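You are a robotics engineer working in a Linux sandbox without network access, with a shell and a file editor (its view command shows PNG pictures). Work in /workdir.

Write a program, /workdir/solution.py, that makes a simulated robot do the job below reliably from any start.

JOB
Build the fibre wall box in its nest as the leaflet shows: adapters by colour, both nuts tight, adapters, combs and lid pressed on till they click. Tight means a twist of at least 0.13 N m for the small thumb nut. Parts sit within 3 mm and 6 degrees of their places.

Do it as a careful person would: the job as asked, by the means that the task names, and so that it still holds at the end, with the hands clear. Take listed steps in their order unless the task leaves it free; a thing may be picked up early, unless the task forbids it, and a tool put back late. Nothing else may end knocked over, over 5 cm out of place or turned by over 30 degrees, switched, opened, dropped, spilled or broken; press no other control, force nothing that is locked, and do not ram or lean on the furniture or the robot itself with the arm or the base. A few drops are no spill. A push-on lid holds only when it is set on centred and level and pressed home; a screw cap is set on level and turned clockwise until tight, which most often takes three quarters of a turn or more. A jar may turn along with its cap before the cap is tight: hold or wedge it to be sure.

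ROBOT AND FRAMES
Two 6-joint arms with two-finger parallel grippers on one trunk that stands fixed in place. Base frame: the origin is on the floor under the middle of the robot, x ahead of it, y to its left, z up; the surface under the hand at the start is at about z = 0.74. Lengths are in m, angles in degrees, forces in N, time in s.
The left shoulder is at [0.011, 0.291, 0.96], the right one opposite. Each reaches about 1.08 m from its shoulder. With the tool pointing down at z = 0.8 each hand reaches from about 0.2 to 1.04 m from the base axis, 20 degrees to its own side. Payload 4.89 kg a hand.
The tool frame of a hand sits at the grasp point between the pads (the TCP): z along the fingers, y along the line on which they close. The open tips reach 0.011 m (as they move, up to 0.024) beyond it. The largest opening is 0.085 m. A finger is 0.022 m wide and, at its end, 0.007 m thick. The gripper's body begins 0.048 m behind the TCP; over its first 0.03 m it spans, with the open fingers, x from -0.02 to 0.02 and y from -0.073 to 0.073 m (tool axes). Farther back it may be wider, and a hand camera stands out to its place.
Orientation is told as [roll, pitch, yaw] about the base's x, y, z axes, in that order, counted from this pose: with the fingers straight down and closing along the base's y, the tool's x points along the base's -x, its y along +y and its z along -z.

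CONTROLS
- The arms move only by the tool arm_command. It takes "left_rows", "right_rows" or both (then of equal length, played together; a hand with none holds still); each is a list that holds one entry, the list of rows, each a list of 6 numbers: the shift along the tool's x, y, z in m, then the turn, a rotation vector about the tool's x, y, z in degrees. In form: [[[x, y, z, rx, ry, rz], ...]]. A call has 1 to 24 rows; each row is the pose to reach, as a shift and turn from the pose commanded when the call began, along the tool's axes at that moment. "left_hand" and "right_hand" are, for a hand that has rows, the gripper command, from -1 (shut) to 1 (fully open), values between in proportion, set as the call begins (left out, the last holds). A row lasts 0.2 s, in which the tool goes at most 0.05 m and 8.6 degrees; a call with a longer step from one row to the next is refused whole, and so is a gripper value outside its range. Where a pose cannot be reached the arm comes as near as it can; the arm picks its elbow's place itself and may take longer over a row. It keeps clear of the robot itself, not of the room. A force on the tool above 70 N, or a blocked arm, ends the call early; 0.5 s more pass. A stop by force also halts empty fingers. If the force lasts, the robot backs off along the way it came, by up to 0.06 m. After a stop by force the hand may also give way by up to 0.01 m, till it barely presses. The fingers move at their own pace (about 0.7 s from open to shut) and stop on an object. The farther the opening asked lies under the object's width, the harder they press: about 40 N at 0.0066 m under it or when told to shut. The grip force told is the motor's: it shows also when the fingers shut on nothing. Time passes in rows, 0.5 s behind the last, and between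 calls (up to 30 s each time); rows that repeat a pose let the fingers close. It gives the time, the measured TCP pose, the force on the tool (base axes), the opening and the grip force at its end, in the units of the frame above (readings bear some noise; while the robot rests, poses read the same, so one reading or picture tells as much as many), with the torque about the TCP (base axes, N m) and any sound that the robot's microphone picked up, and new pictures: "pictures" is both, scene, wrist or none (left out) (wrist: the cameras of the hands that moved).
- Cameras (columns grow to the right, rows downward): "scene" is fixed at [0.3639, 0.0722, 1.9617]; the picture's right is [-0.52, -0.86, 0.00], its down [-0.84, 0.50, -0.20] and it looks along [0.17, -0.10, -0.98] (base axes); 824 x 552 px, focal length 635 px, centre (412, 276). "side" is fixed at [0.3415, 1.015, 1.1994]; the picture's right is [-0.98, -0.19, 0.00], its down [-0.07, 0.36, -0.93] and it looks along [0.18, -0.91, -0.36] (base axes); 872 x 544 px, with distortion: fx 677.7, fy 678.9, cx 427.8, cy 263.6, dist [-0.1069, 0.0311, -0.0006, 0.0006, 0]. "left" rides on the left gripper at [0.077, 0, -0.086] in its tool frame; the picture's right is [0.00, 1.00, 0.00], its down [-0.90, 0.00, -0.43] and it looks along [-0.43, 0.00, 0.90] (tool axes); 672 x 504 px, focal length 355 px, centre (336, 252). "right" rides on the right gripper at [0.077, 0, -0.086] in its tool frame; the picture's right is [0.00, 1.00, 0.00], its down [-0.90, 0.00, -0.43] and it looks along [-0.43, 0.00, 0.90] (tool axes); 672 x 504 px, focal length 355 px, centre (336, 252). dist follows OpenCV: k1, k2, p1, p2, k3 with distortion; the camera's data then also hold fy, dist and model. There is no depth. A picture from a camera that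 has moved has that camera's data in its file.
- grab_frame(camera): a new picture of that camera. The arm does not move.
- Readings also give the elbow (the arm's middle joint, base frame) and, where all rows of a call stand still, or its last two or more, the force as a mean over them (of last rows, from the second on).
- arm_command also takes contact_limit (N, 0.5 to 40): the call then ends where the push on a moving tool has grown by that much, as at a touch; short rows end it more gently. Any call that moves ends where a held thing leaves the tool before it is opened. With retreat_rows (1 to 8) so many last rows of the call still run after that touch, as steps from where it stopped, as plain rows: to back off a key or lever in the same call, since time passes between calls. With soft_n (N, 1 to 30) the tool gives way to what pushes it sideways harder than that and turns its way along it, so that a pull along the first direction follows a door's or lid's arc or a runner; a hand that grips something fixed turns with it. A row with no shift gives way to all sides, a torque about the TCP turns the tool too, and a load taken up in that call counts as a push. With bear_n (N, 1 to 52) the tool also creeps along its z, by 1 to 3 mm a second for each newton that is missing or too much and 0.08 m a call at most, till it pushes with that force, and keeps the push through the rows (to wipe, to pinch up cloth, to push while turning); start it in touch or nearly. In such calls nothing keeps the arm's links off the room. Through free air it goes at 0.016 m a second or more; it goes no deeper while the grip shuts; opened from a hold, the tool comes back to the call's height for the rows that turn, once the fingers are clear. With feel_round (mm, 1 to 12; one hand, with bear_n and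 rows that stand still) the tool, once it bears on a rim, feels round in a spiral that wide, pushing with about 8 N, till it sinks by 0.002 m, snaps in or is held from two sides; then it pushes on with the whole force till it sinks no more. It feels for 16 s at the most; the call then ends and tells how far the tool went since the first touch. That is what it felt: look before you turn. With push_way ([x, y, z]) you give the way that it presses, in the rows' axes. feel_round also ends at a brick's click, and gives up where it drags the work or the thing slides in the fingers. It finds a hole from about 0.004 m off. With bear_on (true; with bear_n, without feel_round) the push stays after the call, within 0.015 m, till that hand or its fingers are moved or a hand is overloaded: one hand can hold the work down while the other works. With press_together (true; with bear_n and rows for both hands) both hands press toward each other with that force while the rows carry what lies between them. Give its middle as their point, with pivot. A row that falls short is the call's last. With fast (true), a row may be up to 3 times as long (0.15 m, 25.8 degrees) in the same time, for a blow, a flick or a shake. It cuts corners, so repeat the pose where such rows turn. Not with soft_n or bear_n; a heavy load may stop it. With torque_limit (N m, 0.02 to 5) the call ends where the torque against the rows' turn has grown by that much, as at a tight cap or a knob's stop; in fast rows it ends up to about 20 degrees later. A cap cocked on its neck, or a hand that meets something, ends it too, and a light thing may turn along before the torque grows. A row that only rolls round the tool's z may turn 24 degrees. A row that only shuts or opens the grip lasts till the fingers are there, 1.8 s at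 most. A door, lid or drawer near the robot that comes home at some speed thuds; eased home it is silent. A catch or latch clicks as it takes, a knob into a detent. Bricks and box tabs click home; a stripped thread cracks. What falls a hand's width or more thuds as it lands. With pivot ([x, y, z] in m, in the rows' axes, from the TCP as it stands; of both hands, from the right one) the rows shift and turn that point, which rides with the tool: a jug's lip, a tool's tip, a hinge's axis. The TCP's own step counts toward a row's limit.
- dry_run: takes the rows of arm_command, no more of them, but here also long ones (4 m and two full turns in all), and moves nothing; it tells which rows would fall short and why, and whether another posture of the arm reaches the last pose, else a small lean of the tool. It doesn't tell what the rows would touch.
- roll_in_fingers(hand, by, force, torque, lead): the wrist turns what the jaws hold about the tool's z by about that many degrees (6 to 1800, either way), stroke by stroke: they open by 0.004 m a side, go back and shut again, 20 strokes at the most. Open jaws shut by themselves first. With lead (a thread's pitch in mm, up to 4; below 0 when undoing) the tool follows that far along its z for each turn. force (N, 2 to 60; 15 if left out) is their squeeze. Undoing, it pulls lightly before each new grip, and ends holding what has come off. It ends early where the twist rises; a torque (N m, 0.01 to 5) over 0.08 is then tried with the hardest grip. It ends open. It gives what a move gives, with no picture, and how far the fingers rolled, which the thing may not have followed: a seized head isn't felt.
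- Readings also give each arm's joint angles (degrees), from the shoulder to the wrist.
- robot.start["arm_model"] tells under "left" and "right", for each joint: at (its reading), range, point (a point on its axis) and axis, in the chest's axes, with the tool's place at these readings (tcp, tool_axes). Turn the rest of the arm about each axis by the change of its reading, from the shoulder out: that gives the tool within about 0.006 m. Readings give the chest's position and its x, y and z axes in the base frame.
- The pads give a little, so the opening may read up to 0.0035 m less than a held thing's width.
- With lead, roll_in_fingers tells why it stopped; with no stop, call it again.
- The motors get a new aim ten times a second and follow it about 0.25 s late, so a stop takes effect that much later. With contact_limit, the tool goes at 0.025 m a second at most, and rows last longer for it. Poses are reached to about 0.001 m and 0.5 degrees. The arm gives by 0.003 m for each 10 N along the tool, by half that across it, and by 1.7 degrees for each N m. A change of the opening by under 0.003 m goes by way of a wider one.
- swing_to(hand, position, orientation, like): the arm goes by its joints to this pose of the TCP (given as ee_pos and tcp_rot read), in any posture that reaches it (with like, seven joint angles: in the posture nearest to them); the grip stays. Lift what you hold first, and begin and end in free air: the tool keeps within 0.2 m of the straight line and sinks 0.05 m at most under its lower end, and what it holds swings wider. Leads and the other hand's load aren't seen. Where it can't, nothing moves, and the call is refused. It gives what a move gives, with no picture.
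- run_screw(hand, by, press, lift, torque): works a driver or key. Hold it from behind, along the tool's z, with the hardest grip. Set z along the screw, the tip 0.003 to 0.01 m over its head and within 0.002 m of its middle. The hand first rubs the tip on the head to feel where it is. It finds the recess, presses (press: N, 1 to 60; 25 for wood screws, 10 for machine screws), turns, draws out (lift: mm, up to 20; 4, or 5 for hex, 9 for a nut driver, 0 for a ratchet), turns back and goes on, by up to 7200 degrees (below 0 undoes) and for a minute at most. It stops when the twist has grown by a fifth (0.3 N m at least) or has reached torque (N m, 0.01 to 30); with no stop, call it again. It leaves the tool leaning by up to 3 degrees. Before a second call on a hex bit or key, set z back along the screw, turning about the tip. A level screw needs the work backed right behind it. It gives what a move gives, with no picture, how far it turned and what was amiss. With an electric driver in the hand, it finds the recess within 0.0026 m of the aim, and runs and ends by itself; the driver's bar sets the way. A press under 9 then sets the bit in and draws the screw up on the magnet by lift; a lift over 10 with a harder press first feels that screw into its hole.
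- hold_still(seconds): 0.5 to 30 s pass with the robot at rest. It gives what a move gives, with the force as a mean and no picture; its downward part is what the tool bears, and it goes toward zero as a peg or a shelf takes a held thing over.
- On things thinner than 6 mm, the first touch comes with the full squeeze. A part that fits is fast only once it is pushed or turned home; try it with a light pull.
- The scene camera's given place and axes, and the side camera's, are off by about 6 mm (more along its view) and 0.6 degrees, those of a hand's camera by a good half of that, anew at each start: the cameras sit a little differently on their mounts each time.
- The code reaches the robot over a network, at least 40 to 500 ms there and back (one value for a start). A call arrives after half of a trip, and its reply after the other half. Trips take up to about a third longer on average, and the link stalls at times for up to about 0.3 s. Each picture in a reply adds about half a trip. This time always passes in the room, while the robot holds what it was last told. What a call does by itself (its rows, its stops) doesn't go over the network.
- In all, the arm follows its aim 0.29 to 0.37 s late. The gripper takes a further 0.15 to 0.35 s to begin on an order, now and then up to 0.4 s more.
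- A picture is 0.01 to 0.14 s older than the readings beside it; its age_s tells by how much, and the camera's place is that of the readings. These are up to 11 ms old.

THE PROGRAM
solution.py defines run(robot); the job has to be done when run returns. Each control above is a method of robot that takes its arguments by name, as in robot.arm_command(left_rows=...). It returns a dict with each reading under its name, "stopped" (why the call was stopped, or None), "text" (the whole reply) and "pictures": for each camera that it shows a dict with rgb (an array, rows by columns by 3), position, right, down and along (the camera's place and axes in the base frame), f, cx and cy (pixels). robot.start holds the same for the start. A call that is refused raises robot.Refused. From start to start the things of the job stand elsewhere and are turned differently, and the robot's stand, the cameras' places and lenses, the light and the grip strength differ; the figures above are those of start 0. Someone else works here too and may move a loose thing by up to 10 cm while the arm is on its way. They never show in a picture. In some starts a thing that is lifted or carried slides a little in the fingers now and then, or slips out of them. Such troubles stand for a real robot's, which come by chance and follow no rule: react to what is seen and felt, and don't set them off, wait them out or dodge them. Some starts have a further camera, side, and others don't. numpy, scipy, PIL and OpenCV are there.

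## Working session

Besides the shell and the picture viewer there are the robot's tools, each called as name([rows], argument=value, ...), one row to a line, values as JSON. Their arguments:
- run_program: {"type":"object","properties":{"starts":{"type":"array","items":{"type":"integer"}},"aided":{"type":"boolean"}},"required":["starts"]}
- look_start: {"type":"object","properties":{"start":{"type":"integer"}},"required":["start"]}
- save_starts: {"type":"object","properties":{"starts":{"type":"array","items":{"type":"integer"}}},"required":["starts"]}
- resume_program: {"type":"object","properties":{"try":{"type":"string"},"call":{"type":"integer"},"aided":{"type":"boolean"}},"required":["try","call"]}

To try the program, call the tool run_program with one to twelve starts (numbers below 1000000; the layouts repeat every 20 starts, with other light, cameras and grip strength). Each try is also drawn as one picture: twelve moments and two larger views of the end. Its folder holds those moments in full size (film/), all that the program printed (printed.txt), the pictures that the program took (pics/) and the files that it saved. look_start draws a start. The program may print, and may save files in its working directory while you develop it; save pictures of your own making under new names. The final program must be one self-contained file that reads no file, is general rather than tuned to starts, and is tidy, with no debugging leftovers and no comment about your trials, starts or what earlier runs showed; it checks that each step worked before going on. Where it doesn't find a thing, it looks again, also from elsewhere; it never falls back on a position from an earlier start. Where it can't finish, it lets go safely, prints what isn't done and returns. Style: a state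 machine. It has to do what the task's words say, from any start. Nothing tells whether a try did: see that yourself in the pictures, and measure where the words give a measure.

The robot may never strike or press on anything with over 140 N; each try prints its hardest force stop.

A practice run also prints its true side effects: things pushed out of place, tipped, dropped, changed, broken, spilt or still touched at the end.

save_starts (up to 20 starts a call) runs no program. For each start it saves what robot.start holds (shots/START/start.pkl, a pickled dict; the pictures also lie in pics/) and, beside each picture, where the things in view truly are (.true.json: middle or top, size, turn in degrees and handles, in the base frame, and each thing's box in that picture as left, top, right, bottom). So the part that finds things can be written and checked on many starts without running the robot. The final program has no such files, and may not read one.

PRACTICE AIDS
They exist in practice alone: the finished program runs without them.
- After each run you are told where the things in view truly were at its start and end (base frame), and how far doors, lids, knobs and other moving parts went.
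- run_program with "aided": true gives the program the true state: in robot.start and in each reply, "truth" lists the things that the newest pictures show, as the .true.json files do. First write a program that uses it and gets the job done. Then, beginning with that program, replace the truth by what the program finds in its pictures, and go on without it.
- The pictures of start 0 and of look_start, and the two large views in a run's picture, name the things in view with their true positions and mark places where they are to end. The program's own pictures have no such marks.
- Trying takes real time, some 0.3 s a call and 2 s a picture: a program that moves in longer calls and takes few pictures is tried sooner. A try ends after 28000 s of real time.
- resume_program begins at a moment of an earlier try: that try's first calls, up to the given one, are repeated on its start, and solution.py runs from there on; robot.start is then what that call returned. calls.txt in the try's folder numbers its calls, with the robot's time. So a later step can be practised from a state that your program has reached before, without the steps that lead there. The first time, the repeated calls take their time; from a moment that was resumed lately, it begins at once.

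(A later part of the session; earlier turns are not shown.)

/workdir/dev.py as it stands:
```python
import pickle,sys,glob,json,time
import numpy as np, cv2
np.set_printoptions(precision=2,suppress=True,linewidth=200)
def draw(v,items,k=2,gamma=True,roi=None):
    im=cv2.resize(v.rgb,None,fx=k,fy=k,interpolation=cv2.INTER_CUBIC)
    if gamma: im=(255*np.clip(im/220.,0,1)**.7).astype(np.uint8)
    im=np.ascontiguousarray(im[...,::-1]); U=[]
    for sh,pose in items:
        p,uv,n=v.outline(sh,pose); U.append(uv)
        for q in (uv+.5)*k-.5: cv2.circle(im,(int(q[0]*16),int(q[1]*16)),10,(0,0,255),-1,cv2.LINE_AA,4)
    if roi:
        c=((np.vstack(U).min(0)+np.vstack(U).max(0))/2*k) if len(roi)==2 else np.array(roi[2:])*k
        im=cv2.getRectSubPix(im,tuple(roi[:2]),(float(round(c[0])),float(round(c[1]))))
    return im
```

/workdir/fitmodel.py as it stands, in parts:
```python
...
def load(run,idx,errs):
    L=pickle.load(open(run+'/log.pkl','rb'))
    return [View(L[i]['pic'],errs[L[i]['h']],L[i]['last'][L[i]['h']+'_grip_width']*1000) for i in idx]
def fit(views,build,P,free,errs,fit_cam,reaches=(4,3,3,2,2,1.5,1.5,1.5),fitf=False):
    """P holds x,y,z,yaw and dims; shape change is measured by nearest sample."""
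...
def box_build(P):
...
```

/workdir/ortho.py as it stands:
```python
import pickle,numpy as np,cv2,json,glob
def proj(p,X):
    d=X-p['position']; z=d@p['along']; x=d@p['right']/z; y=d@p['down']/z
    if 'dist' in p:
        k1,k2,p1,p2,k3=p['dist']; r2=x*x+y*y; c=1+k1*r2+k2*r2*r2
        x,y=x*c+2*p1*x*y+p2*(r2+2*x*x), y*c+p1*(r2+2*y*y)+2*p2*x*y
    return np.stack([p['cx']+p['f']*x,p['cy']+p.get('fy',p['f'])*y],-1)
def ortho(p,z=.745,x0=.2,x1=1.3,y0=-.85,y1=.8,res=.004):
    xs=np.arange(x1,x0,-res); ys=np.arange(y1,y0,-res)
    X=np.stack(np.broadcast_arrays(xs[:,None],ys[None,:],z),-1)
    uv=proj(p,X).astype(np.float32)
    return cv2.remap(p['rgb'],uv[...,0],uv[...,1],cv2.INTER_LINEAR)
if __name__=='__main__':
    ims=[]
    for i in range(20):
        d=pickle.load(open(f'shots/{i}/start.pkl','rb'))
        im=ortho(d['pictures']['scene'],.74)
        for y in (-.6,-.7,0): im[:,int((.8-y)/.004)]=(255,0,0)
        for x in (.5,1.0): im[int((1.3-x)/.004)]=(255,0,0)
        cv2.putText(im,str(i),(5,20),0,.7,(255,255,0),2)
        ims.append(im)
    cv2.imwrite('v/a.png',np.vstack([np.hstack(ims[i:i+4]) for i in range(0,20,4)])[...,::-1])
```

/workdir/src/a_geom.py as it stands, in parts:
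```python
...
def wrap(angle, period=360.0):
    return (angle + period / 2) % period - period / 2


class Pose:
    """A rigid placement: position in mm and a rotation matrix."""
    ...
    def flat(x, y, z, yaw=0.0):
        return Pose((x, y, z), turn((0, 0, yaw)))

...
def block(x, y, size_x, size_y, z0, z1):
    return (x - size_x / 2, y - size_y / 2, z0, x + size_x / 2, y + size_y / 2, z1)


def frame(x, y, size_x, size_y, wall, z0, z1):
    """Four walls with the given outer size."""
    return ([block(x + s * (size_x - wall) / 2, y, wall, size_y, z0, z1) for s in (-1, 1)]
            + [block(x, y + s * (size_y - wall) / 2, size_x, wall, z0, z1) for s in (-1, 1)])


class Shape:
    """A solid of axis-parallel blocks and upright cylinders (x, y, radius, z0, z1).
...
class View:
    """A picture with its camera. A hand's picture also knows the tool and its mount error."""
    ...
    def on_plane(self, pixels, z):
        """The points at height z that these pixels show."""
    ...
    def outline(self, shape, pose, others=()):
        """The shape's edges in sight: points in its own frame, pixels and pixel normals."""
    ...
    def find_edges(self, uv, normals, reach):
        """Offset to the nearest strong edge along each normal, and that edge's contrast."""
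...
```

View /workdir/v/a.png

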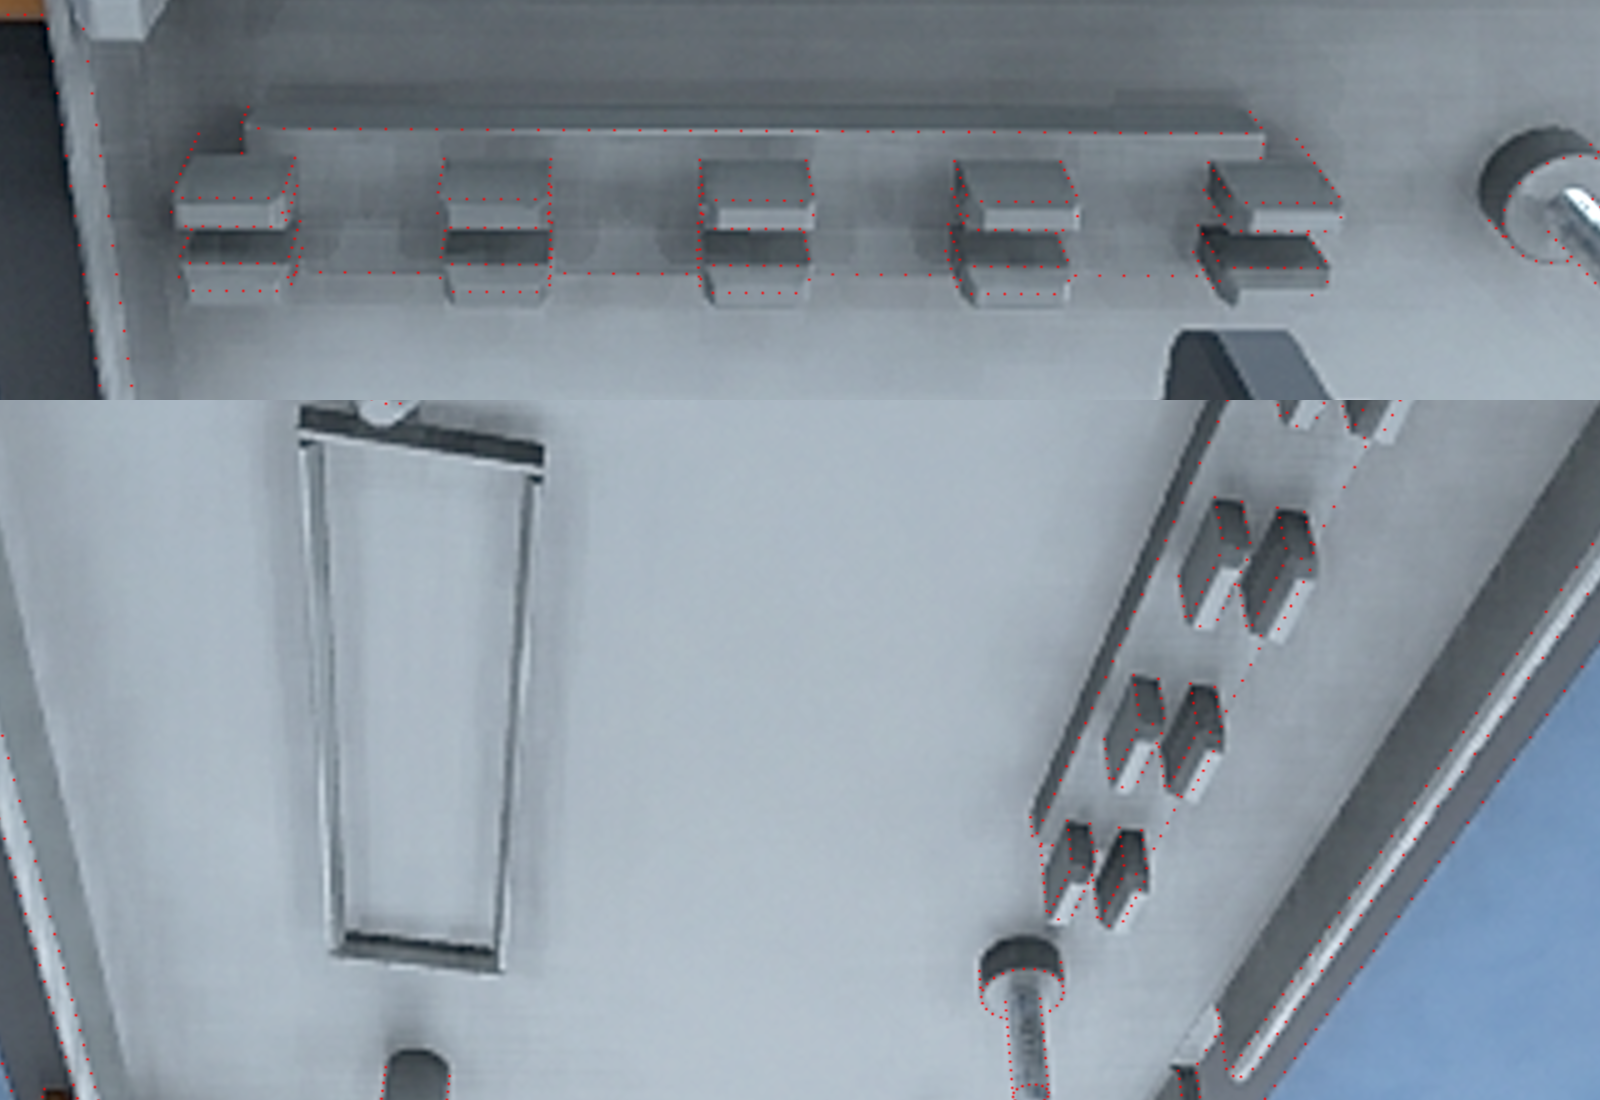

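```bash
cd /workdir
cat > fit3.py <<'E'
from fitmodel import *
P,errs=pickle.load(open('boxP2.pkl','rb'))
R='runs/003_start0'
vr=load(R,range(45,49),errs); vl=load('runs/002_start0',[6,7,11,12,13,14],errs)+load('runs/003_start0',[15,16,17,19,20,22],errs)
for v in vr+vl:
    sh=box_build(P); po=Pose.flat(P['x'],P['y'],P['z'],P['yaw']); p,uv,n=v.outline(sh,po); off,con=v.find_edges(uv,n,2); k=con>.1
    print(len(p),k.sum(),np.median(abs(off[k])).round(2),np.linalg.lstsq(n[k],np.clip(off[k],-1,1),rcond=None)[0],end=' | ')
print()
ims=[]
def go(idx,build,P,free,k=6,rs=(4,3,2,2,1.5,1.5)):
    vs=load(R,idx,errs); P=dict(z=740,**P)
    fit(vs,build,P,['x','y','yaw'],errs,False,(6,4,3))
    sh,po=fit(vs,build,P,['x','y','yaw']+free,errs,False,rs)
    ims.append(draw(vs[1],[(sh,po)],k,roi=(530,400)))
def grom(P):
    g=P.get; return Shape([block(0,s*(g('W')-g('t'))/2,g('L'),g('t'),0,g('H')) for s in(-1,1)]+[block(0,0,g('web'),g('W')-2,0,g('H'))],spacing=1)
go([27,28,29,30,31],grom,dict(x=535,y=-247,yaw=-106,L=22,W=13,t=4.4,web=15.4,H=14),['L','W','t','web','H'])
def adap(P):
    g=P.get; return Shape([block(0,0,g('W'),g('L'),0,g('H')),block(0,0,g('F'),g('t'),0,g('H'))],spacing=1)
go([27,28,29,30],adap,dict(x=538,y=-173,yaw=112,W=12.8,L=27.4,H=9.3,F=22,t=3),['W','L','H','F','t'])
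def comb(P):
    g=P.get; return Shape([block(0,0,g('W'),g('L'),0,g('h'))]+[block(0,i*g('p'),g('W'),g('t'),0,g('H')) for i in range(-3,4)],spacing=1)
go([32,33,34],comb,dict(x=443,y=-185,yaw=-41,W=24,L=30,H=11,h=6,p=4.65,t=2),['W','L','H','h','p','t'],rs=(2,2,1.5,1.5))
def spool(P):
    g=P.get; return Shape([],[(0,0,g('r'),0,2),(0,0,g('r'),g('H')-2,g('H')),(0,0,15,0,g('H'))],[(0,0,g('h'),g('H'))])
go([24,25,26],spool,dict(x=472,y=-27,yaw=0,r=22,H=14,h=5.5),['r','H','h'],4)
def nut(P):
    g=P.get; return Shape([],[(0,0,g('r'),g('z0'),g('z1'))],[(0,0,g('h'),g('H')),(0,0,g('r2'),g('H'))],spacing=1)
go([8,9,10],nut,dict(x=644,y=393,yaw=0,r=8.8,H=12,h=3,r2=6.8,z0=1,z1=10),['r','H','h','r2','z0','z1'],8)
def bar(P):
    g=P.get; return Shape([block(0,0,g('L'),g('W'),0,g('H'))],[],[(s*g('d'),0,g('h'),g('H')) for s in(-1,1)])
go([24,25,26],bar,dict(x=451,y=81,yaw=140,L=74,W=16,H=8,d=29,h=3.2),['L','W','H','d','h'],3)
go([39,40],lambda P:Shape([block(0,0,P['L'],P['W'],0,P['H'])]),dict(x=725,y=-373,yaw=86,L=80,W=20,H=13),['L','W','H'],2)
def cas(P):
    g=P.get; return Shape([block(0,0,g('L'),g('W'),0,g('f'))]+frame(0,0,g('L'),g('W'),g('w'),0,g('H'))+sum([frame(s*g('px'),0,g('pa'),g('pb'),1,0,g('pz')) for s in(-1,1)],[]),[],[(s*g('d'),0,g('h'),g('f')) for s in(-1,1)])
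go([35,36,37,38],cas,dict(x=878,y=-335,yaw=-95,L=170,W=56,H=9,f=2,w=2,d=72,h=3.6,px=28,pa=28,pb=35,pz=5),['L','W','H','d','h','f','w','px','pa','pb','pz'],1.5)
go([41,42,43,44],bar,dict(x=796,y=-51,yaw=-104,L=170,W=56,H=9,d=72,h=3.6),['L','W','H','d','h'],1.3)
vs=load(R,[11,12,13,14],errs)
ks=[]
for v in vs:
    im=v.image; m=((im[...,0]>im[...,2]*1.5)&(im[...,1]>im[...,2]*1.5)).astype(np.uint8)
    m=cv2.morphologyEx(m,cv2.MORPH_CLOSE,np.ones((7,7)))
    n,lab,st,c=cv2.connectedComponentsWithStats(m)
    print([(v.on_plane(c[i],770).round(0)[:2],st[i,4]) for i in range(1,n) if st[i,4]>100])
cv2.imwrite('v/a.png',np.vstack([np.hstack(ims[i:i+3]) for i in (0,3,6)]))
E
time python3 fit3.py | grep -v "^n "
```

```text
1006 844 0.41 [-0.12 -0.66] | 1154 956 0.49 [ 0.36 -0.16] | 924 776 0.62 [-0.43  0.64] | 1274 1069 0.62 [0.42 0.39] | 1424 1263 0.26 [0.04 0.1 ] | 1042 930 0.24 [0.09 0.06] | 1109 943 0.21 [-0.   -0.25] | 974 857 0.35 [0.25 0.08] | 921 797 0.28 [ 0.03 -0.14] | 594 484 0.25 [0.13 0.12] | 1491 1261 0.25 [-0.09  0.2 ] | 1428 1292 0.48 [ 0.02 -0.01] | 1319 1207 0.32 [0.07 0.22] | 1525 1336 0.24 [-0.01  0.01] | 1515 1329 0.31 [-0.16  0.11] | 1517 1342 0.32 [0.21 0.29] | 
x=535.00, y=-246.02, yaw=-106.24
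x=535.10, y=-246.07, yaw=-106.22, L=21.95, W=12.90, t=4.12, web=14.97, H=13.91
x=537.65, y=-172.60, yaw=111.65
x=537.67, y=-172.65, yaw=111.97, W=12.10, L=27.45, H=9.27, F=21.87, t=2.89
x=443.44, y=-185.15, yaw=-41.08
x=443.40, y=-185.05, yaw=-40.95, W=23.58, L=29.73(?0.73), H=10.69, h=6.82, p=4.68, t=1.89
x=471.73, y=-27.18, yaw=0.10(?0.73)
x=471.76, y=-27.23, yaw=0.10(?0.73), r=21.93, H=13.42, h=5.39
x=644.54, y=392.27, yaw=0.01(?0.73)
x=644.41, y=392.39, yaw=0.01(?0.73), r=8.71, H=12.25, h=3.25, r2=6.96, z0=2.94, z1=11.03
x=450.35, y=80.24, yaw=140.25
x=450.44, y=80.23, yaw=140.41, L=73.63, W=15.36, H=7.81, d=29.01, h=3.28
x=725.49, y=-372.82, yaw=85.65
x=725.48, y=-372.47, yaw=85.58, L=79.19, W=19.60, H=13.08(?0.08)
x=877.70, y=-334.62, yaw=-94.96
x=877.73, y=-334.69, yaw=-94.95, L=170.47, W=55.94, H=8.66, d=72.20, h=3.51, f=2.66, w=1.88, px=28.07, pa=27.54, pb=34.26, pz=5.80
x=796.41, y=-50.98, yaw=-103.59
x=796.39, y=-50.95, yaw=-103.55, L=170.45, W=55.64, H=8.56, d=72.28, h=3.47
[(array([735., 175.]), np.int32(1194)), (array([752., 369.]), np.int32(1101)), (array([764., 228.]), np.int32(1122))]
[(array([654., 384.]), np.int32(596)), (array([752., 369.]), np.int32(997))]
[(array([655., 394.]), np.int32(730)), (array([752., 369.]), np.int32(1030)), (array([592., 180.]), np.int32(129)), (array([764., 228.]), np.int32(566))]
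[(array([753., 369.]), np.int32(1168)), (array([765., 228.]), np.int32(1045)), (array([1472., -303.]), np.int32(153))]
real	0m15.784s
user	0m11.217s
sys	0m4.887s
```

View /workdir/v/a.png

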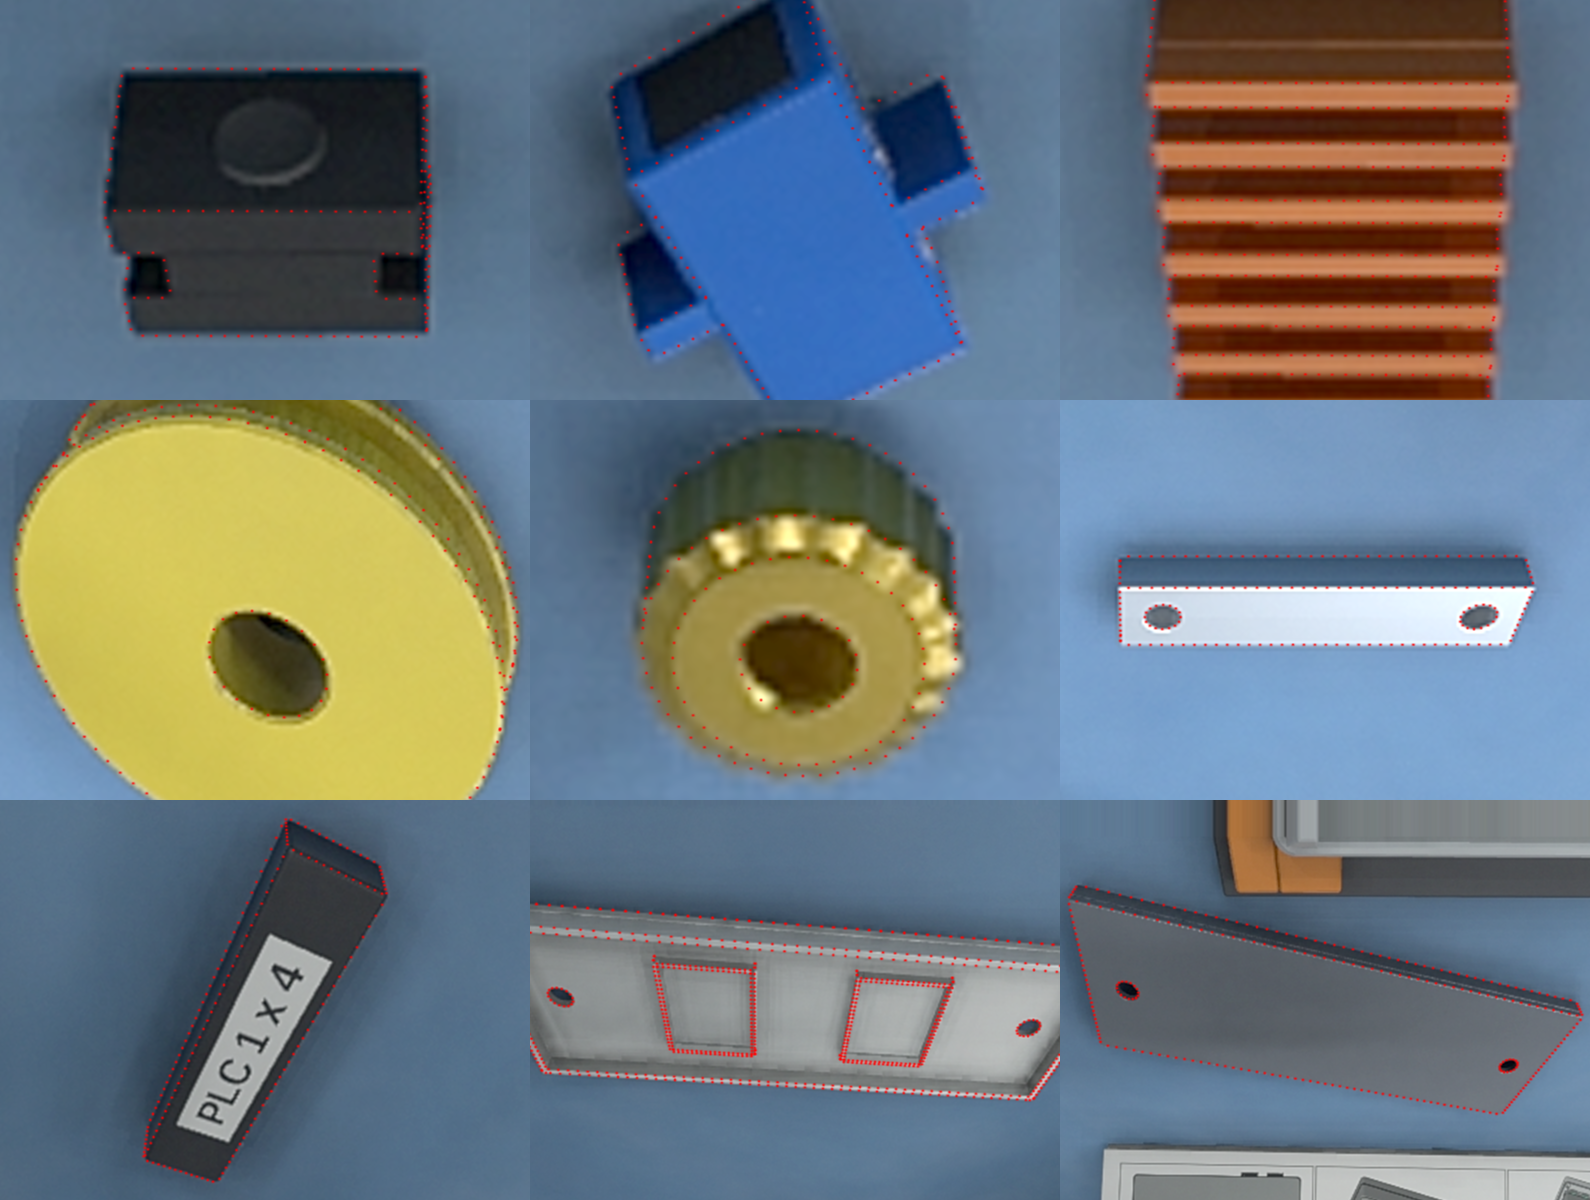

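```bash
cd /workdir
cat > reach.py <<'E'
from fitmodel import *
from ortho import ortho
for i in range(20):
    seen={}
    for f in glob.glob(f'shots/{i}/pics/*.true.json'):
        for t in json.load(open(f))['things']: seen[(t['name'],tuple(t['centre']))]=t
    d=pickle.load(open(f'shots/{i}/start.pkl','rb'))
    # table edge from right-hand picture
    v=View(d['pictures']['right']); im=ortho(d['pictures']['right'],.74,x0=.6,x1=.9,y0=-.8,y1=-.4,res=.002).astype(float)
    b=(im[...,2]-im[...,0])/(im.sum(2)+1); prof=np.percentile(b,80,axis=0); edge=-.4-.002*np.argmax(prof<prof[:40].mean()*.6)
    s=f'{i} edge {edge:.3f}: '
    for t in seen.values():
        x,y,_=t['centre']; r=np.hypot(x-.06,y+.42); rl=np.hypot(x-.06,y-.42)
        if min(r,rl)>.88: s+=f" FAR {t['name'].split()[-1]} r={r:.3f} rl={rl:.3f} ({x},{y}) yaw-radial={wrap(t['yaw']-np.degrees(np.arctan2(y+.42,x-.06)),180):.0f};"
        if y-edge<.2: s+=f" WALL {t['name'].split()[-1]} ({x},{y}) gap {y-edge:.3f} rl={rl:.2f};"
    print(s)
P,errs=pickle.load(open('boxP2.pkl','rb'))
vs=load('runs/003_start0',[11,12,13,14],errs)+load('runs/002_start0',[6,7],errs)
def lid(P):
    g=P.get; tri=[np.array([g('a')*np.cos(t),g('d')+g('a')*np.sin(t),g('H')]) for t in np.radians([0,120,240])]
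    ln=[(tri[i]*(s,s,1),tri[i-1]*(s,s,1)) for i in range(3) for s in(-1,1)]
    return Shape([block(0,0,g('W'),g('L'),0,g('H'))],[(0,0,g('r'),g('H'),g('K'))],lines=ln)
Q=dict(x=758,y=298.5,z=740,yaw=5,W=170,L=220,H=30,r=14,K=46,a=20,d=71)
sh,po=fit(vs,lid,Q,[k for k in Q if k!='z'],errs,False,(10,8,6,4,3,3,2,2))
cv2.imwrite('v/a.png',np.hstack([draw(vs[i],[(sh,po)],2,roi=(800,700)) for i in (0,3)]))
E
python3 reach.py
```

```text
0 edge -0.580:  WALL spool (0.534,-0.411) gap 0.169 rl=0.96;
1 edge -0.630:  WALL spool (0.758,-0.463) gap 0.167 rl=1.13;
2 edge -0.580:  WALL grommet (0.925,-0.466) gap 0.114 rl=1.24; WALL module (0.799,-0.473) gap 0.107 rl=1.16; FAR cassette r=0.998 rl=1.217 (1.049,-0.29) yaw-radial=-26; FAR cover r=0.993 rl=0.982 (0.954,0.013) yaw-radial=52; FAR adapter r=0.910 rl=1.017 (0.92,-0.122) yaw-radial=22;
3 edge -0.578:  WALL grommet (0.797,-0.456) gap 0.122 rl=1.14; WALL module (0.549,-0.41) gap 0.168 rl=0.96; FAR cassette r=0.890 rl=1.124 (0.939,-0.28) yaw-radial=-3; FAR cover r=0.945 rl=0.940 (0.904,0.006) yaw-radial=81;
4 edge -0.632:  WALL spool (0.877,-0.459) gap 0.173 rl=1.20; FAR module r=0.890 rl=1.135 (0.941,-0.296) yaw-radial=-84; FAR cover r=0.927 rl=0.973 (0.911,-0.052) yaw-radial=70;
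5 edge -0.626:  FAR grommet r=0.905 rl=1.251 (0.965,-0.444) yaw-radial=-41; WALL grommet (0.965,-0.444) gap 0.182 rl=1.25; FAR spool r=0.940 rl=1.012 (0.938,-0.083) yaw-radial=-5; FAR cassette r=0.884 rl=1.136 (0.936,-0.303) yaw-radial=41; FAR cover r=1.015 rl=0.973 (0.96,0.049) yaw-radial=86;
6 edge -0.586:  WALL grommet (0.618,-0.416) gap 0.170 rl=1.01; FAR cover r=0.927 rl=0.941 (0.894,-0.016) yaw-radial=66;
7 edge -0.636:  WALL spool (0.817,-0.454) gap 0.182 rl=1.16; FAR cassette r=0.923 rl=1.184 (0.978,-0.327) yaw-radial=-15; FAR cover r=0.881 rl=1.004 (0.895,-0.138) yaw-radial=81; WALL adapter (0.679,-0.457) gap 0.179 rl=1.07;
8 edge -0.632:  WALL spool (0.793,-0.455) gap 0.177 rl=1.14;
9 edge -0.632:  FAR spool r=0.891 rl=1.087 (0.931,-0.23) yaw-radial=42; WALL module (0.804,-0.52) gap 0.112 rl=1.20; FAR cover r=0.936 rl=1.014 (0.936,-0.091) yaw-radial=64; WALL adapter (0.801,-0.438) gap 0.194 rl=1.13;
10 edge -0.588:  WALL spool (0.737,-0.409) gap 0.179 rl=1.07; FAR cover r=0.975 rl=0.918 (0.906,0.064) yaw-radial=59;
11 edge -0.676:  FAR grommet r=0.892 rl=1.142 (0.944,-0.303) yaw-radial=33;
12 edge -0.580:  WALL spool (0.647,-0.426) gap 0.154 rl=1.03;
13 edge -0.588:  FAR spool r=0.946 rl=1.165 (0.995,-0.275) yaw-radial=53; WALL module (0.767,-0.41) gap 0.178 rl=1.09; FAR cover r=0.956 rl=0.921 (0.899,0.039) yaw-radial=66;
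14 edge -0.588:  WALL grommet (0.804,-0.4) gap 0.188 rl=1.11; FAR cassette r=0.925 rl=1.154 (0.975,-0.283) yaw-radial=-44; FAR cover r=0.948 rl=0.952 (0.912,-0.005) yaw-radial=55; WALL comb (0.691,-0.435) gap 0.153 rl=1.06;
15 edge -0.584: 
16 edge -0.570:  FAR cassette r=0.891 rl=0.993 (0.897,-0.115) yaw-radial=68; FAR cover r=1.001 rl=0.919 (0.919,0.094) yaw-radial=63;
17 edge -0.584:  WALL cassette (0.865,-0.404) gap 0.180 rl=1.15; FAR cover r=0.927 rl=0.948 (0.898,-0.024) yaw-radial=68; WALL comb (0.664,-0.413) gap 0.171 rl=1.03;
18 edge -0.624:  FAR spool r=0.912 rl=1.084 (0.946,-0.205) yaw-radial=16; WALL spool (0.603,-0.449) gap 0.175 rl=1.02; FAR cassette r=0.974 rl=1.215 (1.028,-0.315) yaw-radial=19; FAR cover r=0.966 rl=0.971 (0.933,-0.006) yaw-radial=63;
19 edge -0.580:  WALL module (0.833,-0.392) gap 0.188 rl=1.12; FAR cassette r=0.932 rl=1.164 (0.983,-0.289) yaw-radial=-6; FAR cover r=0.941 rl=0.944 (0.904,-0.003) yaw-radial=62; WALL adapter (0.645,-0.404) gap 0.176 rl=1.01;
n 1420 med 0.17288665328585914 [355.3 355.3] {'left': array([ 3.61,  1.26, -6.49,  0.13,  0.49, -0.16]), 'right': array([ 2.65,  1.8 ,  0.38, -0.18, -0.48, -0.25])}
x=758.26, y=299.12, yaw=1.07, W=169.55, L=220.04, H=30.14, r=13.86, K=46.87, a=15.62, d=71.10
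```

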